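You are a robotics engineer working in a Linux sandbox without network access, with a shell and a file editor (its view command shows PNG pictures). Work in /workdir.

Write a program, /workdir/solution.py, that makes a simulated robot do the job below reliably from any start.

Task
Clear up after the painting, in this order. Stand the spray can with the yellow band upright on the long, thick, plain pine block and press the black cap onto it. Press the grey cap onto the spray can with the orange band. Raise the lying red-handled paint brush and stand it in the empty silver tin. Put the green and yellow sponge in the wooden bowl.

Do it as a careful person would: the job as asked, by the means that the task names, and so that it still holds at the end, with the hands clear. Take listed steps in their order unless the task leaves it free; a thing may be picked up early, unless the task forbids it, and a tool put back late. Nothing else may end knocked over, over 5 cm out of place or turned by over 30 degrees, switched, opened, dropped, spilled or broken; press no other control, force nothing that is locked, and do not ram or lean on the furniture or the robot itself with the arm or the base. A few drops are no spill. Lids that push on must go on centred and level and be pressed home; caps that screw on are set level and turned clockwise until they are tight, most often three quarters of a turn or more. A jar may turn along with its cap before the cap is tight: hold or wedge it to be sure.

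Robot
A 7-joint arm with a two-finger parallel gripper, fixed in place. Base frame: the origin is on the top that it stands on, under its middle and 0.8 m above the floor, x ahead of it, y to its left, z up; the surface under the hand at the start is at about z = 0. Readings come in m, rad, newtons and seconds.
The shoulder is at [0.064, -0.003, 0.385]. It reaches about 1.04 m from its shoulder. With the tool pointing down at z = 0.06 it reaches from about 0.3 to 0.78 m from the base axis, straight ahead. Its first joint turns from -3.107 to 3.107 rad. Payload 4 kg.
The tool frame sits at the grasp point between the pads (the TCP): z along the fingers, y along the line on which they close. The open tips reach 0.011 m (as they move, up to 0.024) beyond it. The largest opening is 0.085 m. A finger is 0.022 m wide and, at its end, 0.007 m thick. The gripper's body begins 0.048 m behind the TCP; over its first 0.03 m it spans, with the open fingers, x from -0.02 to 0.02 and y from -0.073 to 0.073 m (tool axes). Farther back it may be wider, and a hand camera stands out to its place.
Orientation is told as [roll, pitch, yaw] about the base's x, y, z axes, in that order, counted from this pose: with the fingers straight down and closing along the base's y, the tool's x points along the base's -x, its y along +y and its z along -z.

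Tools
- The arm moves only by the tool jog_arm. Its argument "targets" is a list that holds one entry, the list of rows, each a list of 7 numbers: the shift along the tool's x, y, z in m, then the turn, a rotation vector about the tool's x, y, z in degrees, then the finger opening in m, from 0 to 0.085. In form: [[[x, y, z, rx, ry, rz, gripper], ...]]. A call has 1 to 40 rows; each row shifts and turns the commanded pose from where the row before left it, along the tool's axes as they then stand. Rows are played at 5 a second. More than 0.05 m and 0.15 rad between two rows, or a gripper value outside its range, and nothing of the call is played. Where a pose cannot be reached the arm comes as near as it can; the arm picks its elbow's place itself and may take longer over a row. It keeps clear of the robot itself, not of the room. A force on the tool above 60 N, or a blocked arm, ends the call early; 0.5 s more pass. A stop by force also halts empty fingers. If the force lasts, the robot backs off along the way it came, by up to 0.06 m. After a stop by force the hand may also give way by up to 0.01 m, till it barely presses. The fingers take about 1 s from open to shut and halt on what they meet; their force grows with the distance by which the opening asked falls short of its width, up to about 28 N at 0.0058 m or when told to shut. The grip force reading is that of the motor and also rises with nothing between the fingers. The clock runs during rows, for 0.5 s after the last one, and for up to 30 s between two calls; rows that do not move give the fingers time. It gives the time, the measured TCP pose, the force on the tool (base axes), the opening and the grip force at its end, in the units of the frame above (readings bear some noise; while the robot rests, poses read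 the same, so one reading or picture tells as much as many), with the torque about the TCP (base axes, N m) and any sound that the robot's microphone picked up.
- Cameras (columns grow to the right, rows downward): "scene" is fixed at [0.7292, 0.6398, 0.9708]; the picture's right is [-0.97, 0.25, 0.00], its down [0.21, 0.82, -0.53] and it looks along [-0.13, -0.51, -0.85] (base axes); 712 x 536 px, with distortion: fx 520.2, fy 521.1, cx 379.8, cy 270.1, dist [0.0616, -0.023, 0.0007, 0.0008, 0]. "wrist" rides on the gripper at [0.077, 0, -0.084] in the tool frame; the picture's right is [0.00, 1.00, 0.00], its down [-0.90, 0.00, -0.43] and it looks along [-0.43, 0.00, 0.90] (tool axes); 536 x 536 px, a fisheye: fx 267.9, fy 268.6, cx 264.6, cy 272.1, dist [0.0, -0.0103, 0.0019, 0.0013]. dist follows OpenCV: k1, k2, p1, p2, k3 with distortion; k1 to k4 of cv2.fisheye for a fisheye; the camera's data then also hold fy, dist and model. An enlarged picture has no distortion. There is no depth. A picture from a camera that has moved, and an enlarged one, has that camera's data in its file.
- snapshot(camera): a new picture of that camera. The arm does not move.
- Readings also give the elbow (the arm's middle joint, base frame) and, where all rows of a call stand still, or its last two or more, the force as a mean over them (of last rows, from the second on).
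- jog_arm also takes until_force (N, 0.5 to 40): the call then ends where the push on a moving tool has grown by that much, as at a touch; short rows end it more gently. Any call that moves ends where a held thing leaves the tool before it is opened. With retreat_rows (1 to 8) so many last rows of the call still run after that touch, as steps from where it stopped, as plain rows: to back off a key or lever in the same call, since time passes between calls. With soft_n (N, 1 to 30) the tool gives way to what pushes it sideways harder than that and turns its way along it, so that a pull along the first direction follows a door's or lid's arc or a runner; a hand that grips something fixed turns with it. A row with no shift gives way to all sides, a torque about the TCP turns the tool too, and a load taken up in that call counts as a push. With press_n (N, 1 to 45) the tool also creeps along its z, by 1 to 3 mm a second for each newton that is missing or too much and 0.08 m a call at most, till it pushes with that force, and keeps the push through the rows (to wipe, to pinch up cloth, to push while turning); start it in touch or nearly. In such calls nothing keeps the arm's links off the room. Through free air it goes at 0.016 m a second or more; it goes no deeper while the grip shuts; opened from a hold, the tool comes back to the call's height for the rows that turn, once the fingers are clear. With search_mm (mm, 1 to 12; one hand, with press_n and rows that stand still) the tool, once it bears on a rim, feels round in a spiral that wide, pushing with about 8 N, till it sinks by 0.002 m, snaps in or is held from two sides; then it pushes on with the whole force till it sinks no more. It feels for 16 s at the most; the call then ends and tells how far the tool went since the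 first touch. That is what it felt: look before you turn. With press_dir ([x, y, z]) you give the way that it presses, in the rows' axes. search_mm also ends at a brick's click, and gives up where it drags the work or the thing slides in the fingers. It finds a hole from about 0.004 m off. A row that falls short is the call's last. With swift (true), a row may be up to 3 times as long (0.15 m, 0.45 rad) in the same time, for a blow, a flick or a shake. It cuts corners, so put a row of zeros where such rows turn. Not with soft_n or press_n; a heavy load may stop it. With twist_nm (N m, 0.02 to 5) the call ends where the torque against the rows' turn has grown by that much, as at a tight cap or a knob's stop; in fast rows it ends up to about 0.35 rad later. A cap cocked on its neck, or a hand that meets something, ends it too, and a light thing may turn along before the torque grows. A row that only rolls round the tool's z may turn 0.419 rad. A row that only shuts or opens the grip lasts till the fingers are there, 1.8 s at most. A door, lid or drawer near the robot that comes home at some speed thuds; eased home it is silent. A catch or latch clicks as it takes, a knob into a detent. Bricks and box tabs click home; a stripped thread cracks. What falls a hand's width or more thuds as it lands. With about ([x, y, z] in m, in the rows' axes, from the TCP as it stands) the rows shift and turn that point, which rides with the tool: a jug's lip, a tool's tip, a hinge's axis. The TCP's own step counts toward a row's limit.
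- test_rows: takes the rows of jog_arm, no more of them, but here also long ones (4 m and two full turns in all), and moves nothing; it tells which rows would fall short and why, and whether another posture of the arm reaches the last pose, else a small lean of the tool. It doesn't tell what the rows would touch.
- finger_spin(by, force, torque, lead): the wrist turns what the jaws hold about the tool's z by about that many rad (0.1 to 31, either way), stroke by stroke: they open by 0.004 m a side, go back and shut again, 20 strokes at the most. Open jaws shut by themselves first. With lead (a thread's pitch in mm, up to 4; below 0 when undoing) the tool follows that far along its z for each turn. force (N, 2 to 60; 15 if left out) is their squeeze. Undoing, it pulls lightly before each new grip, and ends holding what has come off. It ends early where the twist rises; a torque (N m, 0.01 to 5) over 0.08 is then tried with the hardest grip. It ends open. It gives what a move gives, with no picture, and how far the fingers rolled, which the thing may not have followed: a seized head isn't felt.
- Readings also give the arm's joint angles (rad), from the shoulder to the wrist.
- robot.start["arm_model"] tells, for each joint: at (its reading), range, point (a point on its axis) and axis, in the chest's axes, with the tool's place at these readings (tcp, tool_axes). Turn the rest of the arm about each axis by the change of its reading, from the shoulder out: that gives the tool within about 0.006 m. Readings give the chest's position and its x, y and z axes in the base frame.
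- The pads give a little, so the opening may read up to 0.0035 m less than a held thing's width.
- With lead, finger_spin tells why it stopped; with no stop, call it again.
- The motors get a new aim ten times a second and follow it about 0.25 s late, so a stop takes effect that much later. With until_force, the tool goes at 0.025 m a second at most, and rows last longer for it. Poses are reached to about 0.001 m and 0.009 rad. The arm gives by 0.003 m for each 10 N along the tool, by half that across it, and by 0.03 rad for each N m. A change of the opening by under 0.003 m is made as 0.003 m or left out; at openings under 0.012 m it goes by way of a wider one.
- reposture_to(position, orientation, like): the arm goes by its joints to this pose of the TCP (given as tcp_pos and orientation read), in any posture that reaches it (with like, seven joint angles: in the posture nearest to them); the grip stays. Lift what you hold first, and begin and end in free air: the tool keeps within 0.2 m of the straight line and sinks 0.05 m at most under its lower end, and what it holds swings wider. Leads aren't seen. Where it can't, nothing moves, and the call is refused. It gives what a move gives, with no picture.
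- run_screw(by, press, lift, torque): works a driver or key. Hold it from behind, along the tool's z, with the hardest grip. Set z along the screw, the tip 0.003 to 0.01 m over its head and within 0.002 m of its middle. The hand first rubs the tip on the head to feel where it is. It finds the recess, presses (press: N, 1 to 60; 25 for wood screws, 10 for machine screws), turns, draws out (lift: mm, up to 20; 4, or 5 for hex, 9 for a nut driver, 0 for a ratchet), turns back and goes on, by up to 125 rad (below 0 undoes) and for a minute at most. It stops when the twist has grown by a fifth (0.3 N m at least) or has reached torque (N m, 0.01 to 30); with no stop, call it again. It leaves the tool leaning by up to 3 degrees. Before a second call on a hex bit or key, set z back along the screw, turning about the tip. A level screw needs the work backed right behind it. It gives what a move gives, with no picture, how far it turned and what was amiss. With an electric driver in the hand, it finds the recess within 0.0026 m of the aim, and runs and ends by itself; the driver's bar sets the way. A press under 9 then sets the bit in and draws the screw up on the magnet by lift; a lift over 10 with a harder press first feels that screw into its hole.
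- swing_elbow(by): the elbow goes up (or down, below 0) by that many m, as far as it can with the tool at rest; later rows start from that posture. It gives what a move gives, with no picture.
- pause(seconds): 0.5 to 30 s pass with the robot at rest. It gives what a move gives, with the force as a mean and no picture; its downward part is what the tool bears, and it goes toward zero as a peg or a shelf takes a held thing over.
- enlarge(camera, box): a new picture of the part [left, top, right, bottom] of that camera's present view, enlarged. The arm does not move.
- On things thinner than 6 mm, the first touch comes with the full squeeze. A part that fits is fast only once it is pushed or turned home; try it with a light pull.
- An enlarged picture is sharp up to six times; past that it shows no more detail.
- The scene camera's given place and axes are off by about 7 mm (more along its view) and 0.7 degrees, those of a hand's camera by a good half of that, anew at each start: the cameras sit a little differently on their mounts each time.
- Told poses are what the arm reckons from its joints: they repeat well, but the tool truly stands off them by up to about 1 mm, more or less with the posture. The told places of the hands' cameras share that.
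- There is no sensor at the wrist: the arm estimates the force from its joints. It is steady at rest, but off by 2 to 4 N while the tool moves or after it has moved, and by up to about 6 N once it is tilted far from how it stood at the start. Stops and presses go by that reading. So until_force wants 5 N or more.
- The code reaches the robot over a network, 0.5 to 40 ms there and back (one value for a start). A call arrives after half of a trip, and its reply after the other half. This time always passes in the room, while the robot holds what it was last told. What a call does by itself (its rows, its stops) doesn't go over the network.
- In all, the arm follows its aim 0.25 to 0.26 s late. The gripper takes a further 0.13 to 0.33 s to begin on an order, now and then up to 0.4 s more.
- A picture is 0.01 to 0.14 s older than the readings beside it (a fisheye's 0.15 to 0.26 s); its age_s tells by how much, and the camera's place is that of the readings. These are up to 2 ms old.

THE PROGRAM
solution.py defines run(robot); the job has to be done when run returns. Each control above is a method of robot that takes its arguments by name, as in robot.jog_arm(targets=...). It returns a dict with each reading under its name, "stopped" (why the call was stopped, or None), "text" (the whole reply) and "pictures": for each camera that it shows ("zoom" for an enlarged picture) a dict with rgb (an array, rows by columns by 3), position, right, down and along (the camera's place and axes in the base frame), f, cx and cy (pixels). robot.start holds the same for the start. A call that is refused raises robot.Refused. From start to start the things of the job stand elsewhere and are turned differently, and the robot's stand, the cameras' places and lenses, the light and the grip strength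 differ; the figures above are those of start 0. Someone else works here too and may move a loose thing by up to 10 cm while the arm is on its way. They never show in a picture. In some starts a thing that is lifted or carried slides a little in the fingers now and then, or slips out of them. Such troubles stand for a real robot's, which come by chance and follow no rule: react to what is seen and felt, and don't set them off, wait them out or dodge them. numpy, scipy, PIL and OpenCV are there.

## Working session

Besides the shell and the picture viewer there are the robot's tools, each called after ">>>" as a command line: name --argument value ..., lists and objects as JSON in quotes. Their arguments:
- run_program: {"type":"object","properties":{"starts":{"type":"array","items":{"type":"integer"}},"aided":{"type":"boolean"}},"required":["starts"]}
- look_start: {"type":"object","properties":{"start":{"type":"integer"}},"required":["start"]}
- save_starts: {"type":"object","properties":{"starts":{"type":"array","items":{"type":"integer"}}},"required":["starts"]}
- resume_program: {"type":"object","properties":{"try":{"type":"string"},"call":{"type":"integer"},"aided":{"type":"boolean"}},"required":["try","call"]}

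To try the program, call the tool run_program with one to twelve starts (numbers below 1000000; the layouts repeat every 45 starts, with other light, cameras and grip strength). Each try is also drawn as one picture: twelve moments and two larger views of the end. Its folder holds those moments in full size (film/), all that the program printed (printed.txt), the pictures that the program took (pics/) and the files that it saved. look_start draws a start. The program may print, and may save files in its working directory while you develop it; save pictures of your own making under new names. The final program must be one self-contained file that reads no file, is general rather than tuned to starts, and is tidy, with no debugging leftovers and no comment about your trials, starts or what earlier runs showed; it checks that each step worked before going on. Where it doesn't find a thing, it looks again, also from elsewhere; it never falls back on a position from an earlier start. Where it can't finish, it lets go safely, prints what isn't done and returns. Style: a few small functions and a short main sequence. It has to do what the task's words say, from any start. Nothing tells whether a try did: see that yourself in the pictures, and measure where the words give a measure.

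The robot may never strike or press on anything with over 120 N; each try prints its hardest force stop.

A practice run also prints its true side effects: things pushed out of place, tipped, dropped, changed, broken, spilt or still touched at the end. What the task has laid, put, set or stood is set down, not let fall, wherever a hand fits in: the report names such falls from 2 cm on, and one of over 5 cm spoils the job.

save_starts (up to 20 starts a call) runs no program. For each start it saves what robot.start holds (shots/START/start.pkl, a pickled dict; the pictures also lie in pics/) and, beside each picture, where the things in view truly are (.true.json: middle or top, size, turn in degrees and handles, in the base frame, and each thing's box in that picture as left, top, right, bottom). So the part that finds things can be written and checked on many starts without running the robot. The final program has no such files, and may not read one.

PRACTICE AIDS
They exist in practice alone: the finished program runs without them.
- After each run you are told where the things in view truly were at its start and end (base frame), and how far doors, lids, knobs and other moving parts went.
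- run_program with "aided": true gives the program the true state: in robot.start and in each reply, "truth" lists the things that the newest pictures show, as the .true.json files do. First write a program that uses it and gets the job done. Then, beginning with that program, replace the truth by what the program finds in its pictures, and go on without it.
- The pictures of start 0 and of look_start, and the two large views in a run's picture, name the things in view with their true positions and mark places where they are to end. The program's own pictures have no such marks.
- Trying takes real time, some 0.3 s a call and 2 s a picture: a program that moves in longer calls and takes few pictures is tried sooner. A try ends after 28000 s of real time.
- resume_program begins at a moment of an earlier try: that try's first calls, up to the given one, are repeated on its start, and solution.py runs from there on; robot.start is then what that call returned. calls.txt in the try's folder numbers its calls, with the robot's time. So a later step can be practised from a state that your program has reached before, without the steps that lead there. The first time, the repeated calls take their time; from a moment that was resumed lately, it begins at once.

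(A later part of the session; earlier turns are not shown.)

```bash
cd /workdir; cat parts/25_shape.py parts/30_view.py parts/35_find.py
```

```text
# ---------------------------------------------------------------- what the things look like

class Shape:
    """A solid made of stacked outlines, kept as samples of its painted faces and of the edges between them."""

    def __init__(self, rings, paint, symmetry, hollow=False):
        self.symmetry = symmetry
        self.skin = thinned(ndimage.zoom(np.hstack([rings, rings[:, :1]])[:-2 if hollow else None], (8, 5, 1), order=1), 0.006)
        self.height, self.radius = rings[..., 2].max(), np.hypot(rings[..., 0], rings[..., 1]).max()
        ahead = np.roll(rings, -1, axis=1)
        centres = (rings[:-1] + rings[1:] + ahead[:-1] + ahead[1:]) / 4
        normals = np.cross(ahead[1:] - rings[:-1], rings[1:] - ahead[:-1]) / 2
        self.faces, self.areas = centres.reshape(-1, 3), np.linalg.norm(normals, axis=-1).ravel()
        self.normals = unit(normals).reshape(-1, 3)
        self.paints = np.array([paint(*face) for face in self.faces])
        index = np.arange(len(self.faces)).reshape(centres.shape[:2])
        tails = np.vstack([rings[1:-1].reshape(-1, 3), ahead[:-1].reshape(-1, 3)])
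        heads = np.vstack([ahead[1:-1].reshape(-1, 3), ahead[1:].reshape(-1, 3)])
        self.edges, self.tangents = (tails + heads) / 2, heads - tails
        self.lengths = np.linalg.norm(self.tangents, axis=1)
        a, b = self.sides = np.array([np.r_[index[:-1].ravel(), index.ravel()],
                                      np.r_[index[1:].ravel(), np.roll(index, -1, axis=1).ravel()]])
        self.marked = (self.paints[a] != self.paints[b]) | (np.sum(self.normals[a] * self.normals[b], 1) < 0.3)


def lathe(profile, hollow=False):
    """A round shape from rows of radius, height and the paint from there up."""
    around = np.arange(24) * np.pi / 12
    rings = np.array([np.c_[r * np.cos(around), r * np.sin(around), np.full(24, z)] for r, z, _ in profile])
    middles = np.array([row[:2] for row in profile[:-1]]) / 2 + np.array([row[:2] for row in profile[1:]]) / 2
    return Shape(rings, lambda x, y, z: profile[np.argmin(np.hypot(*(middles - [np.hypot(x, y), z]).T))][2], 0, hollow)


def slab(outline, layers, paint, symmetry):
    """A flat shape from half its outline, as (x, half width), and layers, as (height, share of the width)."""
    x, y = np.vstack([np.array(outline) * [1, -1], outline[::-1]]).T
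    return Shape(np.array([np.c_[x, y * share, np.full(len(x), z)] for z, share in layers]), paint, symmetry)


def can_shape(band):
    return lathe([(0, 0, ""), *[(0.0327, z, "") for z in (0, 0.033, 0.066, 0.1)], (0.0327, 0.133, band),
                  (0.0327, 0.1445, ""), (0.0285, 0.152, ""), (0.0215, 0.158, ""), (0.0158, 0.1635, ""),
                  (0.0158, 0.1665, "steel"), (0.013, 0.1665, ""), (0.008, 0.1635, ""), (0.008, 0.1775, "white"),
                  (0, 0.1775, "")])


def cap_shape(paint):
    return lathe([(0, 0, paint), (0.033, 0, paint), (0.033, 0.016, paint), (0.033, 0.032, paint), (0.0325, 0.049, paint),
                  (0.029, 0.052, paint), (0.018, 0.052, paint), (0, 0.052, "")])


SHAPES = {
    "yellow can": can_shape("yellow"),
    "orange can": can_shape("orange"),
    "black cap": cap_shape("black"),
    "grey cap": cap_shape("grey"),
    "tin": lathe([(0, 0, ""), (0.0375, 0, ""), (0.0375, 0.037, ""), (0.0375, 0.074, ""), (0.0375, 0.11, "dark"),
                  (0.022, 0.11, "dark"), (0, 0.11, "")], hollow=True),
    "bowl": lathe([(0, 0, "wood"), (0.035, 0, "wood"), (0.055, 0.016, "wood"), (0.066, 0.038, "wood"),
                   (0.069, 0.06, "wood"), (0.04, 0.06, "wood"), (0, 0.06, "")], hollow=True),
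    "block": slab([(-0.1, 0), (-0.1, 0.017), *[(x, 0.035) for x in np.linspace(-0.1, 0.1, 9)], (0.1, 0.017), (0.1, 0)],
                  [(0, 0), (0, 1), (0.038, 1), (0.038, 0.5), (0.038, 0)],
                  lambda x, y, z: "pine" if z > 0.03 else "", 2),
    "sponge": slab([(-0.046, 0), (-0.046, 0.013), (-0.046, 0.026), (-0.041, 0.031), (-0.02, 0.031), (0, 0.031),
                    (0.02, 0.031), (0.041, 0.031), (0.046, 0.026), (0.046, 0.013), (0.046, 0)],
                   [(0, 0), (0, 1), (0.025, 1), (0.032, 1), (0.032, 0.5), (0.032, 0)],
                   lambda x, y, z: "green" if z > 0.025 else "foam", 2),
    "brush": slab([(-0.112, 0), (-0.108, 0.009), (-0.099, 0.013), (-0.083, 0.015), (-0.067, 0.014), (-0.05, 0.0118),
                   (-0.035, 0.01), (-0.022, 0.012), (-0.01, 0.017), (0.003, 0.0215), (0.016, 0.0245), (0.035, 0.025),
                   (0.054, 0.025), (0.072, 0.0255), (0.09, 0.026), (0.108, 0.0265), (0.109, 0.013), (0.109, 0)],
                  [(0.002, 0), (0.002, 0.6), (0.006, 1), (0.011, 1), (0.015, 0.6), (0.015, 0)],
                  lambda x, y, z: "red" if x < 0.016 else "" if x < 0.054 else "black", 1),
}
# ---------------------------------------------------------------- pictures

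OPPONENTS = np.float32([[1 / 3, 1, 0], [1 / 3, -1, 1], [1 / 3, 0, -1]])


@dataclass
class Camera:
    """What has been learnt of a camera: its true pose in the frame of its told one, and how it shows the bench."""
    fix: np.ndarray
    bench: np.ndarray


class View:
    """A picture with its camera; the balls `hidden_by` cover the parts of it that don't count."""

    def __init__(self, picture, camera, hidden_by):
        self.rgb, self.camera, self.fields = picture["rgb"], camera, {}
        self.told = frame(picture["position"], turn_of(np.c_[picture["right"], picture["down"], picture["along"]]))
        self.focal = np.array([picture["f"], picture.get("fy", picture["f"])])
        self.centre = np.array([picture["cx"], picture["cy"]])
        self.fisheye = picture.get("model") == "fisheye"
        self.dist = np.array(picture.get("dist", np.zeros(5)), float)
        self.mask = self.unhidden(hidden_by)
        self.tones = np.log(self.rgb.astype(np.float32) + 12) @ OPPONENTS

    @property
    def pose(self):
        return self.told @ self.camera.fix

    @property
    def eye(self):
        return self.pose[:3, 3]

    def pixels(self, points):
        """Where points of the base frame fall in the picture."""
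        pose = self.pose
        x, y, z = np.moveaxis((points - pose[:3, 3]) @ pose[:3, :3], -1, 0)
        k = self.dist
        if self.fisheye:
            off = np.hypot(x, y) + 1e-9
            angle = np.arctan2(off, z)
            s = angle * angle
            scale = angle * (1 + s * (k[0] + s * (k[1] + s * (k[2] + s * k[3])))) / off
            x, y = x * scale, y * scale
        else:
            x, y = x / np.maximum(z, 1e-3), y / np.maximum(z, 1e-3)
            s = np.minimum(x * x + y * y, 1.5)
            scale = 1 + s * (k[0] + s * (k[1] + s * k[4]))
            x, y = (x * scale + 2 * k[2] * x * y + k[3] * (s + 2 * x * x),
                    y * scale + 2 * k[3] * x * y + k[2] * (s + 2 * y * y))
        return np.stack([x, y], -1) * self.focal + self.centre

    def unhidden(self, balls):
        """Mask of the pixels that show the room: inside the lens's circle and not behind these balls."""
        mask = np.zeros(self.rgb.shape[:2], np.uint8)
        mask[2:-2, 2:-2] = 1
        if self.fisheye:
            rows, columns = np.indices(mask.shape)
            mask[np.hypot(columns - self.centre[0], rows - self.centre[1]) > 1.05 * self.focal[0]] = 0
        around = np.linspace(0, 2 * np.pi, 24)[:, None]
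        for ball in balls:
            way, distance = unit(ball[:3] - self.eye), np.linalg.norm(ball[:3] - self.eye)
            if distance > 1.2 * ball[3] and way @ self.pose[:3, 2] > 0.3:
                side = unit(np.cross(way, self.pose[:3, 1]))
                ring = np.cos(around) * side + np.sin(around) * np.cross(way, side)
                rim = self.pixels(self.eye + way + np.tan(np.arcsin(ball[3] / distance)) * ring)
                cv2.fillPoly(mask, [np.clip(rim, -5000, 5000).astype(np.int32)], 0)
        return mask

    def past(self, points):
        """This view, less what a solid with these surface points hides."""
        view = copy.copy(self)
        view.mask, view.fields = self.mask.copy(), {}
        cv2.fillConvexPoly(view.mask, cv2.convexHull(np.clip(self.pixels(points), -5000, 5000).astype(np.int32)), 0)
        view.mask = cv2.erode(view.mask, np.ones((5, 5)))
        return view

    def sample(self, image, points, smooth=True):
        """An image of this view, read where the points fall; 0 outside it."""
        pixels = self.pixels(points).astype(np.float32)
        return read(image, pixels, smooth)

    def contours(self, blur):
        """Strength and doubled direction of the picture's edges at a blur (in pixels), and the mask."""
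        blur = 0.8 * 2 ** int(np.clip(np.round(np.log2(blur / 0.8)), 0, 4))
        if blur not in self.fields:
            soft = cv2.GaussianBlur(self.rgb @ OPPONENTS, (0, 0), blur)
            dy, dx = np.gradient(soft * np.float32(2.5 * np.hypot(blur, 1) / np.exp(self.camera.bench[0])), axis=(0, 1))
            xx, yy, xy = (dx * dx).sum(2), (dy * dy).sum(2), (dx * dy).sum(2)
            nearby = cv2.dilate(xx + yy, np.ones((2 * int(blur + 1.5) + 1,) * 2)) + np.float32(0.1 ** 2)
            self.fields[blur] = np.dstack([(yy - xx) / nearby, -2 * xy / nearby, np.ones_like(xx)]) * self.mask[..., None]
        return self.fields[blur]


def read(image, pixels, smooth=True):
    """An image's values at an array of (column, row) places."""
    flat = np.asarray(pixels, np.float32).reshape(-1, 2)
    padded = np.vstack([flat, np.zeros((512 - len(flat) % 512, 2), np.float32)]).reshape(-1, 512, 2)
    values = cv2.remap(image, padded, None, cv2.INTER_LINEAR if smooth else cv2.INTER_NEAREST)
    return values.reshape(-1, *image.shape[2:])[:len(flat)].reshape(*pixels.shape[:-1], *image.shape[2:])


def grain(rgb, width):
    """The fine texture of a picture, freed of its brightness."""
    light = np.log(cv2.cvtColor(rgb, cv2.COLOR_RGB2GRAY).astype(np.float32) + 10)
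    return light - cv2.GaussianBlur(light, (0, 0), width)


def nearness(view, other, rays):
    """Inverse distance along rays of a view, by stereo with another; NaN where the two don't match."""
    step, span = 1 / 270, 112
    base, length = unit(other.eye - view.eye), np.linalg.norm(other.eye - view.eye)
    side = unit(np.cross(view.pose[:3, 2], base))
    ahead = np.cross(base, side)
    along, around = np.arange(-1.1 - span * step, 1.1, step), np.arange(-1.1, 1.1, step)[:, None, None]
    grid = np.sin(along)[:, None] * base + np.cos(along)[:, None] * (np.cos(around) * ahead + np.sin(around) * side)
    pair = [np.clip(128 + 350 * v.sample(grain(v.rgb, 4) * v.mask, v.eye + grid), 0, 255).astype(np.uint8)
            for v in (view, other)]
    matcher = cv2.StereoSGBM_create(0, span, 5, P1=200, P2=1600, disp12MaxDiff=1, uniquenessRatio=10,
                                    speckleWindowSize=60, speckleRange=1, mode=cv2.STEREO_SGBM_MODE_HH)
    angle = np.arcsin(rays @ base)
    where = np.stack([angle - along[0], np.arctan2(rays @ side, rays @ ahead) + 1.1], -1) / step
    parallax = read(matcher.compute(*pair).astype(np.float32), where, False) * step / 16
    inverse = np.sin(parallax) / (length * np.cos(angle - parallax))
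    good = (parallax > 6 * step) & (other.sample(other.mask, view.eye + rays / (inverse[..., None] + 1e-6), False) > 0)
    return np.where(good, inverse, np.nan)


def surface(view, first, second):
    """The surface points of a view on which two stereo pairs agree, in its camera's axes."""
    x, y = np.meshgrid(*[np.arange(-1.04, 1.04, 1 / 200)] * 2)
    angle = np.hypot(x, y)
    rays = np.stack([x * np.sinc(angle / np.pi), y * np.sinc(angle / np.pi), np.cos(angle)], -1) @ view.pose[:3, :3].T
    a, b = nearness(view, first, rays), nearness(view, second, rays)
    good = (np.abs(a - b) < 0.05 + 0.015 * a) & (view.sample(view.mask, view.eye + rays, False) > 0)
    labels, _ = ndimage.label(good)
    good &= np.bincount(labels.ravel())[labels] >= 12
    return rays[good] @ view.pose[:3, :3] * 2 / (a + b)[good, None]


def bench_matches(views, middle):
    """For each two views, the rays (in camera axes) on which both see the same spots of the bench's grain."""
    step = 0.0015
    x, y = np.meshgrid(*[np.arange(-0.65, 0.65, step)] * 2)
    grid = np.dstack([x, y, 0 * x]) + middle
    flats, masks = [], []
    for view in views:
        pixels = view.pixels(grid).astype(np.float32)
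        steep = view.eye[2] > 0.55 * np.linalg.norm(grid - view.eye, axis=-1)
        masks.append(cv2.erode(cv2.remap(view.mask, pixels, None, cv2.INTER_NEAREST) * steep, np.ones((15, 15))))
        flat = cv2.GaussianBlur(grain(cv2.remap(view.rgb, pixels, None, cv2.INTER_CUBIC), 5), (0, 0), 1)
        flat /= np.sqrt(cv2.GaussianBlur(flat ** 2, (0, 0), 6) + 1e-5)
        flats.append(np.clip(128 + 50 * flat, 0, 255).astype(np.uint8))
    for i, j in itertools.combinations(range(len(views)), 2):
        here = np.argwhere((masks[i] & masks[j])[::20, ::20])[:, ::-1].astype(np.float32) * 20
        if len(here) >= 20:
            there, _, unlike = cv2.calcOpticalFlowPyrLK(flats[i], flats[j], here, None, winSize=(25, 25), maxLevel=2)
            back = cv2.calcOpticalFlowPyrLK(flats[j], flats[i], there, None, winSize=(25, 25), maxLevel=2)[0]
            good = (np.hypot(*(back - here).T) < 0.5) & (np.hypot(*(there - here).T) < 20) & (unlike.ravel() < 26)
            yield [(view, unit(np.c_[spots[good] * step, np.zeros(good.sum())] + grid[0, 0] - view.eye)
                    @ view.pose[:3, :3]) for view, spots in ((views[i], here), (views[j], there))]


def calibrate(views, middle):
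    """Correct the views' cameras so that all views agree on the bench top, and note its colour in each."""
    matches = list(bench_matches(views, middle))
    cameras = list({id(view.camera): view.camera for view in views}.values())

    def landing(view, rays):
        pose = view.pose
        rays = rays @ pose[:3, :3].T
        return pose[:2, 3] - rays[:, :2] * pose[2, 3] / rays[:, 2:]

    def misses(errors):
        for camera, error in zip(cameras, errors.reshape(-1, 6)):
            camera.fix = frame(error[:3], error[3:])
        return np.concatenate([(landing(*a) - landing(*b)).ravel() for a, b in matches] + [0.1 * errors])

    errors = np.zeros(6 * len(cameras))
    for tolerance in (0.003, 0.0007):
        errors = least_squares(misses, errors, loss="cauchy", f_scale=tolerance).x
    misses(errors)
    spots = middle + grid_of(0.3, 0.02)
    for camera in cameras:
        camera.bench = np.median(np.vstack([view.sample(view.tones, spots)[view.sample(view.mask, spots, False) > 0]
                                            for view in views if view.camera is camera]), axis=0)
# ---------------------------------------------------------------- finding things

# Brightness, redness and yellowness against the bench's (as logarithms), and how far each may be off.
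PAINTS = {"white": ([0.6, -0.27, -0.43], [0.35, 0.08, 0.1]), "grey": ([0.1, -0.26, -0.44], [0.3, 0.08, 0.12]),
          "black": ([-0.85, -0.16, -0.36], [0.45, 0.13, 0.2]), "dark": ([-0.9, -0.19, -0.34], [0.38, 0.09, 0.15]),
          "yellow": ([-0.35, 0, 0.85], [0.35, 0.1, 0.35]), "orange": ([-0.15, 0.3, 0.33], [0.35, 0.14, 0.25]),
          "green": ([-0.45, -0.64, -0.16], [0.25, 0.2, 0.12]), "foam": ([-0.25, -0.03, 0.29], [0.3, 0.1, 0.18]),
          "red": ([-0.32, 0.58, -0.36], [0.35, 0.27, 0.18]), "pine": ([0.38, -0.12, -0.16], [0.2, 0.05, 0.07]),
          "wood": ([-0.22, 0.09, 0], [0.35, 0.12, 0.18]), "steel": ([0.45, -0.2, -0.35], [0.6, 0.12, 0.16])}
SURE, FOUND = 0.5, 0.33  # likenesses that leave no doubt, and that will do
RANDOM = np.random.default_rng(0)


def paint_match(view, points, paints):
    """How well the view's colours at the points match the paints, and which of the points it shows."""
    pixels = view.pixels(points)
    off = (read(view.tones, pixels) - view.camera.bench - paints[..., 0, :]) / paints[..., 1, :]
    return 1 / (1 + np.sum(off * off, -1) / 4) ** 2, read(view.mask, pixels, False)


def likeness(shape, poses, views, tolerance):
    """For each pose, how well the shape's edges and paints match the views: about 1 at best, 0 at worst."""
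    sums = np.zeros((2, 2, len(poses)))
    painted = np.flatnonzero((shape.paints != "") & (shape.areas > 0))
    paints = np.array([PAINTS[name] for name in shape.paints[painted]])

    def add(kind, owners, weights, match, shown):
        weights = weights * shown / (np.bincount(owners, weights, len(poses))[owners] + 1e-12)
        sums[kind] += [np.bincount(owners, weights * match, len(poses)), np.bincount(owners, weights, len(poses))]

    def placed(points, owners, which):
        return (points @ poses[:, :3, :3].transpose(0, 2, 1) + poses[:, None, :3, 3])[owners, which]

    for view in views:
        eyes = np.einsum("bi,bij->bj", view.eye - poses[:, :3, 3], poses[:, :3, :3])
        facing = eyes @ shape.normals.T - np.sum(shape.normals * shape.faces, 1)
        a, b = (facing > 0)[:, shape.sides[0]], (facing > 0)[:, shape.sides[1]]
        owners, which = np.nonzero(((a != b) | (shape.marked & a)) & (shape.lengths > 0))
        pixels = view.pixels(placed(shape.edges, owners, which))
        dx, dy = (view.pixels(placed(shape.edges + shape.tangents / 20, owners, which)) - pixels).T
        field = read(view.contours(tolerance * view.focal[0] / np.median(np.linalg.norm(eyes, axis=1))), pixels)
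        length = np.hypot(dx, dy) + 1e-9
        add(0, owners, length, (field[:, 0] * (dx * dx - dy * dy) + field[:, 1] * 2 * dx * dy) / length ** 2, field[:, 2])
        owners, which = np.nonzero(facing[:, painted] > 0)
        add(1, owners, (facing * shape.areas)[owners, painted[which]],
            *paint_match(view, placed(shape.faces[painted], owners, which), paints[which]))
    edges, colours = sums[:, 0] / (sums[:, 1] + 0.15)
    return np.sqrt(np.maximum(edges + 0.05, 0) * (colours + 0.1))


def refine(shape, pose, views, spread, pivot=None):
    """The best pose near a given one, and its likeness. `spread` tells the play along and about the pivot's axes."""
    spread, count = np.array(spread, float), 40 * np.count_nonzero(spread)
    while True:
        axes = frame(carry(pose, shape.height / 2 * UP)) if pivot is None else pivot
        steps = RANDOM.normal(size=(count, 6)) * spread
        steps[0] = 0
        tolerance = max(spread[:3].max(), spread[3:].max() * shape.radius * 0.7)
        trials = axes @ frames(steps[:, :3], steps[:, 3:]) @ np.linalg.inv(axes) @ pose
        scores = likeness(shape, trials, views, min(0.7 * tolerance, 0.006))
        step = np.average(steps[np.argsort(-scores)[:8]], axis=0, weights=np.arange(8, 0, -1))
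        pose = axes @ frame(step[:3], step[3:]) @ np.linalg.inv(axes) @ pose
        spread *= 0.7
        if tolerance < 0.0005:
            return pose, likeness(shape, pose[None], views, 0.0015)[0]


def is_round(shape, pose):
    """Whether the shape, so posed, looks the same from all sides."""
    return not shape.symmetry and abs(pose[2, 2]) > 0.9


def slide(shape, pose, views):
    """The best pose near a given one, on the same level."""
    return refine(shape, pose, views, [0.005, 0.005, 0, 0, 0, 0 if is_round(shape, pose) else 0.07])


def search(shape, rest, views, spots, count=4):
    """The likeliest few poses of a shape that rests so on one of the spots, with their likeness, best first."""
    yaws = [0.0]
    if not is_round(shape, rest):
        painted = np.flatnonzero((shape.paints != "") & (shape.areas > 0) & (shape.normals @ rest[2, :3] > 0.9))
        tops = carry(rest, shape.faces[painted])
        top = np.argmin(np.linalg.norm(tops[:, :2], axis=1))
        paint = np.array(PAINTS[shape.paints[painted[top]]])
        match, shown = np.stack([paint_match(view, spots + tops[top, 2] * UP, paint) for view in views], 1)
        spots = spots[np.argsort(-(match * shown).sum(0) / (shown.sum(0) + 0.5))[:300]]
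        yaws = np.arange(0, 2 * np.pi / max(shape.symmetry, 1), np.pi / 16)
    poses = frames(np.repeat(spots, len(yaws), 0), np.outer(np.tile(yaws, len(spots)), UP)) @ rest
    scores = np.concatenate([likeness(shape, part, views, 0.006) for part in np.array_split(poses, len(poses) // 400 + 1)])
    found = []
    for _ in range(count):
        best = poses[np.argmax(scores)]
        scores[np.linalg.norm(poses[:, :3, 3] - best[:3, 3], axis=1) < 0.025] = -1
        found.append(slide(shape, best, views))
    return sorted(found, key=lambda item: -item[1])


def find_all(views, spots):
    """The poses of the things that can be found, shared out so that no two take the same place."""
    found = [(name, *item) for name, shape in SHAPES.items() for item in search(shape, np.eye(4), views, spots)]
    scores, poses = np.zeros((len(SHAPES), len(found))), {}
    for name, pose, score in found:
        cell = list(SHAPES).index(name), next(k for k, other in enumerate(found) if gap(pose, other[1])[0] < 0.03)
        if score > scores[cell]:
            scores[cell], poses[cell] = score, pose
    cells = zip(*linear_sum_assignment(scores, maximize=True))
    return {name: poses[cell] for name, cell in zip(SHAPES, cells) if scores[cell] > FOUND}
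```

```bash
cd /workdir; cat parts/40_hand.py parts/50_room.py parts/60_plan.py
```

```text
# ---------------------------------------------------------------- driving the robot

FINGERS_DOWN = np.diag([-1.0, 1.0, -1.0])


class Hand:
    """The robot's controls in terms of poses. It keeps the last readings, the poses by which it came down (`trail`),
    and what it holds (`load`), with that thing's pose in the tool frame (`held`) and the grip on it."""

    def __init__(self, robot):
        self.robot, self.reading, self.arm = robot, robot.start, Arm(robot.start)
        self.cameras = {name: Camera(np.eye(4), np.zeros(3)) for name in ("wrist", "scene")}
        self.asked, self.trail = OPEN, []
        self.load = self.held = self.grip = None

    @property
    def joints(self):
        return np.array(self.reading["joint angles"])

    @property
    def pose(self):
        turn = Rotation.from_euler("xyz", self.reading["orientation"]).as_matrix() @ FINGERS_DOWN
        return frame(self.reading["tcp_pos"], turn_of(turn))

    @property
    def opening(self):
        return self.reading["opening"]

    def holds(self):
        return self.reading["grasp_force"] > 2 and self.opening > 0.008

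    def look(self, cameras=("wrist", "scene")):
        self.reading = self.robot.pause(seconds=0.5)
        balls = self.arm.balls(self.joints, hand_balls(self.opening))
        return [View(self.robot.snapshot(camera=name)["pictures"][name], self.cameras[name], balls) for name in cameras]

    def fingers(self, opening):
        self.asked = opening
        self.reading = self.robot.jog_arm(targets=[[[0.0] * 6 + [opening]] * 2])

    def jog(self, goal, pace=0.03, **options):
        """Go straight to a pose at `pace` m a row; returns why the call was stopped, if it was."""
        begin = self.pose
        distance, angle = gap(begin, goal)
        count = min(int(max(distance / pace, angle / 0.09)) + 1, 40)
        poses = [between(begin, goal, share) for share in np.linspace(0, 1, count + 1)]
        steps = [np.linalg.inv(a) @ b for a, b in zip(poses, poses[1:])]
        rows = [[*step[:3, 3].tolist(), *np.degrees(turn_of(step)).tolist(), self.asked] for step in steps]
        self.reading = self.robot.jog_arm(targets=[rows], **options)
        return self.reading["stopped"]

    def check(self):
        """Raise a Trouble if the last move was stopped or the load is gone."""
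        if self.reading["stopped"]:
            raise Trouble(self.reading["stopped"])
        if self.load and not self.holds():
            raise Trouble("it slipped out of the fingers")

    def swing(self, joints):
        """Go to a posture along a straight line in joint space, piece by piece."""
        pieces = int(np.abs(joints - self.joints).max() / 0.7) + 1
        for posture in np.linspace(self.joints, joints, pieces + 1)[1:]:
            pose = self.arm.forward(posture)[0]
            angles = Rotation.from_matrix(pose[:3, :3] @ FINGERS_DOWN).as_euler("xyz")
            try:
                self.reading = self.robot.reposture_to(position=pose[:3, 3].tolist(), orientation=angles.tolist(),
                                                       like=posture.tolist())
            except self.robot.Refused:
                self.jog(pose)
            self.check()

    def back_out(self):
        """Go back up the way that the hand came down."""
        while self.trail:
            self.jog(self.trail[-1], pace=0.008)
            self.check()
            self.trail.pop()
# ---------------------------------------------------------------- obstacles

SWEEP = np.array([0.7, 0.7, 0.3, 0.5, 0.25, 0.3, 0.12])  # m that the hand goes for a rad of each joint
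LIFT, WANDER = [0, -0.12, 0, 0, 0, 0, 0], [0.12, 0.15, 0.05, 0.22, 0.2, 0.25, 0.2]  # a random step of the joints


def stand_points(arm):
    """The robot's own plate, column and pole."""
    def pillar(x, y, radius, top):
        turn, z = np.meshgrid(np.arange(0, 2 * np.pi, 0.3), np.arange(0.1, top, 0.015))
        return np.dstack([x + radius * np.cos(turn), y + radius * np.sin(turn), z]).reshape(-1, 3)

    plate = np.mgrid[-0.1:0.13:0.01, -0.15:0.23:0.01, 0.07:0.11:0.03].reshape(3, -1).T
    return np.vstack([plate, pillar(*arm.shoulder[:2], 0.05, 0.42), pillar(-0.06, 0.175, 0.045, 1.2)])


def solids(points):
    """Obstacle points from stereo points. What is low stands on the bench, what juts out over that is some
    centimetres thick, and what hangs high goes on up and back."""
    low = points[np.abs(points[:, 2]) < 0.07]
    cells, labels, counts = np.unique(np.round(low[:, :2] / 0.008) @ [1, 1j], return_inverse=True, return_counts=True)
    tops = np.c_[cells.real * 0.008, cells.imag * 0.008, ndimage.median(low[:, 2], labels, np.arange(len(cells)))]
    found = np.vstack([tops[(counts >= 3) & (tops[:, 2] > 0.015)], thinned(points[points[:, 2] > 0.06], 0.008)])
    found = found[cKDTree(found).query(found, k=5)[0][:, -1] < 0.016]
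    standing, hanging = found[found[:, 2] < 0.19], thinned(found[found[:, 2] > 0.46], 0.03)
    below = [standing * [1, 1, share] for share in (0.4, 0.6, 0.8)]
    below += [found[found[:, 2] > 0.205 + depth] - depth * UP for depth in (0.02, 0.045)]
    beyond = [hanging + far * way for far in np.arange(0.03, 0.3, 0.03) for way in (UP, unit(hanging * [1, 1, 0]))]
    return np.vstack([found, thinned(np.vstack(below), 0.012), thinned(np.vstack(beyond), 0.03)])


@dataclass
class Way:
    """A way down to a pose of the tool: the postures at its top and end, and its stops as shifts from that pose."""
    cost: float
    pose: np.ndarray
    top: np.ndarray
    end: np.ndarray
    stops: list


def strain(joints):
    """How awkward a posture is: a twisted wrist, or joints near their limits."""
    near_limits = [0.6 - joints[3], joints[3] - 2.25, abs(joints[5]) - 1.7, abs(joints[4]) - 2.5, abs(joints[6]) - 2.5]
    return 0.12 * abs(joints[4]) + 0.06 * abs(joints[6]) + 2 * np.maximum(near_limits, 0).sum()


class Room:
    """Where the things of the job and the obstacles are, and ways for the arm between them."""

    def __init__(self, arm, scene):
        self.arm, self.things, self.unsure, self.blocked = arm, {}, set(SHAPES), []
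        self.middle = scene["position"] - scene["along"] * scene["position"][2] / scene["along"][2]
        self.clutter, self.bench = cKDTree(stand_points(arm)), None

    def skin(self, name):
        return carry(self.things[name], SHAPES[name].skin)

    def map(self, points):
        """Take stereo points for the obstacles, less those that belong to the known things."""
        for name in self.things:
            skin = self.skin(name)
            apart = cKDTree(skin[:, :2]).query(points[:, :2], distance_upper_bound=0.03)[0]
            points = points[(apart > 0.018) | (points[:, 2] > skin[:, 2].max() + 0.03)]
        self.clutter = cKDTree(np.vstack([stand_points(self.arm), solids(points)]))
        self.bench = cKDTree(thinned(points[np.abs(points[:, 2]) < 0.008], 0.01, 2))

    def gauge(self, opening, name=None, held=None, host=None):
        """A function that tells how clear postures are. The named thing is no obstacle; `held` is its pose in the
        hand, if it is there, and where `landing` is set it may touch its `host`."""
        hand = hand_balls(opening)
        load = np.zeros((0, 3)) if held is None else carry(held, thinned(SHAPES[name].skin, 0.014))
        balls = np.vstack([hand, np.c_[load, np.full(len(load), 0.002)]])
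        trees = [(cKDTree(self.skin(other)), other == host) for other in self.things if other != name]

        def clearances(postures, landing=False):
            body = np.array([self.arm.balls(joints, balls) for joints in postures])
            places, links, robot = body[..., :3], body.shape[1] - len(balls), body.shape[1] - len(load)
            apart = self.clutter.query(places, distance_upper_bound=0.16)[0]
            for tree, is_host in trees:
                part = np.s_[:, :robot if is_host and landing else None]
                apart[part] = np.minimum(apart[part], tree.query(places[part], distance_upper_bound=0.16)[0])
            upper_arm = np.linalg.norm(places[:, links:, None] - places[:, None, :5], axis=-1).min(2) - 0.055
            apart[:, links:] = np.minimum(apart[:, links:], upper_arm)
            bench = places[..., 2] + 0.02 * (body[..., 3] < 0.013)
            return np.minimum((np.minimum(apart, bench) - body[..., 3]).min(1), 0.09)

        return clearances

    def way_to(self, poses, rises, gauge, limit=np.inf):
        """The best way to one of these (price, tool pose) that ends with one of these straight drops; or None."""
        poses = [(price + sum(np.dot(gap(pose, other), (10, 1)) < 0.4 for other in self.blocked), pose)
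                 for price, pose in poses]
        ends = [(price + strain(joints), joints, pose) for price, pose in poses for joints in self.arm.postures(pose)]
        best = None
        for price, joints, pose in sorted(ends, key=lambda end: end[0]):
            at_end = gauge([joints], True)[0] if price < limit else 0
            for rise, lean in itertools.product(rises, (0, 1, 4)):
                detour = 0.05 * lean + 3 * (rises[0] - rise)
                if at_end < 0.002 or price + detour + np.exp(-at_end / 0.012) > limit - 0.1:
                    continue
                away = unit(UP - lean * unit(pose[:3, 2] * [1, 1, 0] - 1e-3 * UP)) * (0.08 + 0.015 * lean)
                way = self.way_along(pose, joints, rise, away, gauge)
                if way and way.cost + price + detour < limit:
                    best, limit = way, way.cost + price + detour
                    best.cost = limit
        return best

    def way_along(self, pose, joints, rise, away, gauge):
        """The way to a pose from `away` off the spot that is `rise` above it; None if it isn't clear."""
        descent = self.arm.follow(joints, shifted(pose, rise * UP))
        low = descent and gauge([joints] + descent, True).min()
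        approach = low and low > 0.002 and self.arm.follow(descent[-1], shifted(pose, rise * UP + away))
        clear = gauge(approach) if approach else np.zeros(1)
        if clear.min() < 0.002 or clear[-1] < 0.012:
            return None
        stops = [rise * UP + share * away for share in (1, 0.5)]
        stops += [height * UP for height in np.linspace(rise, 0, int(rise / 0.065) + 2)]
        cost = np.exp(-min(low, clear.min()) / 0.012) + np.exp(-clear / 0.02).mean()
        return Way(cost, pose, approach[-1], joints, stops)

    def route(self, begin, end, gauge):
        """Postures by way of which the arm gets clear from one posture to another; None if it finds none."""
        at_ends = gauge([begin, end]) - 0.004

        def is_free(a, b, margin):
            path = np.linspace(a, b, int(np.abs(b - a) @ SWEEP / 0.025) + 2)
            needed = np.minimum((at_ends + 0.08 * np.abs(path[:, None] - [begin, end]) @ SWEEP).min(1), margin)
            return all(np.all(gauge(path[::every]) > needed[::every]) for every in (7, 1))

        for margin, tries in ((0.04, 150), (0.025, 300), (0.012, 900)):
            corners = self.connect(begin, end, functools.partial(is_free, margin=margin), tries)
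            if corners:
                return corners[1:]
        return None

    def connect(self, begin, end, is_free, tries):
        """Grow chains of free moves from both postures until two meet, and drop the corners that aren't needed."""
        if is_free(begin, end):
            return [begin, end]
        trees = [[begin]], [[end]]
        for side in np.arange(tries) % 2:
            chain = trees[side][int(len(trees[side]) * RANDOM.uniform() ** 2)]
            other = trees[1 - side][RANDOM.integers(len(trees[1 - side]))]
            via = chain[-1] + RANDOM.uniform(0, 0.4) * (other[-1] - chain[-1]) + RANDOM.normal(LIFT, WANDER)
            if self.arm.within(via) and is_free(chain[-1], via):
                trees[side].append(chain + [via])
                if is_free(via, other[-1]):
                    corners = (chain + [via] + other[::-1])[::-1 if side else 1]
                    for k in range(len(corners) - 2, 0, -1):
                        if is_free(corners[k - 1], corners[k + 1]):
                            del corners[k]
                    return corners
        return None


# ---------------------------------------------------------------- grips, seats and plans

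# The straight drops with which the hand may come down to take each kind of thing, and to put it.
RISES = {"can": ([0.1], [0.03]), "cap": ([0.06], [0.05]), "brush": ([0.04], [0.12]), "sponge": ([0.05], [0.055, 0.035, 0.02])}
RAKE = 0.04  # the opening with which the finger tips draw a soft thing over the bench


@dataclass
class Grip:
    """A way to hold a thing: its price, the tool's pose in the thing's frame, the thing's width there, and the
    openings that take it, hold it and let it go."""
    price: float
    pose: np.ndarray
    width: float
    taking: float = OPEN
    holding: float = 0.0
    leaving: float = OPEN


def kind(name):
    return name.split()[-1]


def spins(count):
    return [frame(turn=angle * UP) for angle in np.arange(count) * 2 * np.pi / count]


def low_grip(x, tilt, opening, spare):
    """Tool pose over x whose finger tips, at this opening, are `spare` above the ground."""
    reach = tip_reach(opening)
    height = reach * np.cos(tilt) + 0.011 * abs(np.sin(tilt)) + spare
    return aim((x - (reach - 0.012) * np.sin(tilt), 0, height), 0, tilt)


def grips_for(name):
    if kind(name) == "can":
        return [Grip(abs(tilt - 1.2), aim((-0.005, 0, 0.105), 0, tilt), 0.066) for tilt in (1.2, 1.05, 1.4)]
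    if kind(name) == "cap":
        return [Grip(5 * tilt, aim((0, 0, 0.029 + 0.02 * tilt), 0, tilt), 0.066) for tilt in (0, 0.1, 0.25, 0.45)]
    if name == "brush":
        return [Grip(0.6 * abs(tilt - 0.1), low_grip(-0.035, tilt, 0.023, 0.002) @ roll, 0.024, 0.055, 0, 0.07)
                for tilt in (0, 0.2, 0.4, -0.2, 0.6, -0.45, 0.8, -0.7) for roll in spins(2)]
    return [Grip(0.3 * tilt, low_grip(-0.018 * tilt, tilt, 0.045, 0.005) @ roll, 0.046, 0.08, 0.045, 0.068)
            for tilt in (0.5, 0.25, 0, 0.75, 1.0) for roll in spins(2)]


def seats_for(name):
    """The poses, each with a price, that a thing may end in, in the frame of what takes it."""
    if kind(name) == "can":
        seats = [(20 * abs(x), (x, 0, 0.038), np.eye(4)) for x in (0, 0.03, -0.03)]
    elif kind(name) == "cap":
        seats = [(0, (0, 0, 0.147), np.eye(4))]
    elif name == "brush":
        seats = [(0, (0, 0, 0.113), frame((-0.0085, 0, 0), (0, np.pi / 2, 0)))]
    else:
        seats = [(abs(tilt), (0, 0, 0.018 + 0.03 * abs(tilt)), frame(turn=(0, tilt, 0))) for tilt in (0, -0.25, 0.25, -0.5)]
    return [(price, frame(place) @ spin @ lean) for price, place, lean in seats for spin in spins(24)]


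def free_places(room, name):
    """Poses, each with a price, on bare stretches of the bench in easy reach, pointing away from the robot."""
    arm, shape = room.arm, SHAPES[name]
    others = np.vstack([room.clutter.data] + [room.skin(other) for other in room.things if other != name])
    others = cKDTree(others[others[:, 2] < 0.3, :2])
    places = []
    for spot, turn in itertools.product(grid_of(0.8, 0.04), (0, 0.6, -0.6)):
        if 0.42 < arm.radius(spot) < 0.66:
            pose = frame(spot, (arm.heading(spot) + turn) * UP)
            outline = carry(pose, thinned(shape.skin * [1, 1, 0], 0.03))
            margin = others.query(outline[:, :2])[0].min()
            if margin > 0.02 and room.bench.query(spot + 1.3 * (outline - spot))[0].max() < 0.03:
                places.append((0.2 * abs(turn) + np.exp(-margin / 0.05), pose))
    best = sorted(places, key=lambda place: place[0])[:3 if is_round(shape, np.eye(4)) else 30]
    return [(price, pose @ spin) for price, pose in best for spin in spins(shape.symmetry or 12)]


def goals_for(room, name, host):
    """Where a thing may go: onto its host or, with none, onto the bench."""
    return [(price, room.things[host] @ seat) for price, seat in seats_for(name)] if host else free_places(room, name)


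def way_to_put(room, name, held, opening, host, goals, limit=np.inf):
    poses = [(price, goal @ np.linalg.inv(held)) for price, goal in goals]
    return room.way_to(poses, RISES[kind(name)][1 if host else 0], room.gauge(opening, name, held, host), limit)


def grip_chooser(room, name, host):
    """A function that finds, for a pose of a thing, the grip and the way to take it that serve best to put it."""
    grips, goals = grips_for(name), goals_for(room, name, host)

    @functools.cache
    def cost_to_put(index):
        way = way_to_put(room, name, np.linalg.inv(grips[index].pose), grips[index].leaving, host, goals)
        return way.cost if way else np.inf

    def choose(pose, limit):
        best = None
        for index, grip in enumerate(grips):
            poses = [(grip.price, pose @ spin @ grip.pose) for spin in spins(SHAPES[name].symmetry or 24)]
            way = room.way_to(poses, RISES[kind(name)][0], room.gauge(grip.taking, name), limit - 0.3)
            if way and way.cost + cost_to_put(index) < limit:
                best, limit = (grip, way), way.cost + cost_to_put(index)
        return best

    return choose


def plan_draw(room, name, choose, limit):
    """The way onto a soft thing and the shift that draws it to where it can be taken; None if there is none."""
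    arm, pose = room.arm, room.things[name]
    top, heading = room.skin(name).mean(0) * [1, 1, 0] + SHAPES[name].height * UP, arm.heading(pose[:3, 3])
    presses = [(0.3 * tilt, frame(top, (heading + turn) * UP) @ low_grip(0, tilt, RAKE, -0.006))
               for tilt in (0.3, 0.5, 0.7, 0.9, 1.1) for turn in (0, 0.3, -0.3, 0.6, -0.6)]
    gauge = room.gauge(RAKE, name)
    while way := room.way_to(presses, [0.03], gauge):
        drawing = room.gauge(RAKE, name, np.linalg.inv(way.pose) @ pose)
        for shift in sorted(grid_of(0.33, 0.04), key=np.linalg.norm)[1:]:
            nearer = arm.radius(top + shift) < arm.radius(top) - 0.5 * np.linalg.norm(shift)
            path = nearer and arm.follow(way.end, shifted(way.pose, shift))
            lift = path and drawing(path).min() > 0.005 and arm.follow(path[-1], shifted(way.pose, shift + 0.1 * UP))
            if lift and gauge(lift).min() > 0.01 and choose(shifted(pose, shift), limit):
                return way, shift * (1 + 0.01 / np.linalg.norm(shift))
        presses = [press for press in presses if press[1] is not way.pose]
    return None
```

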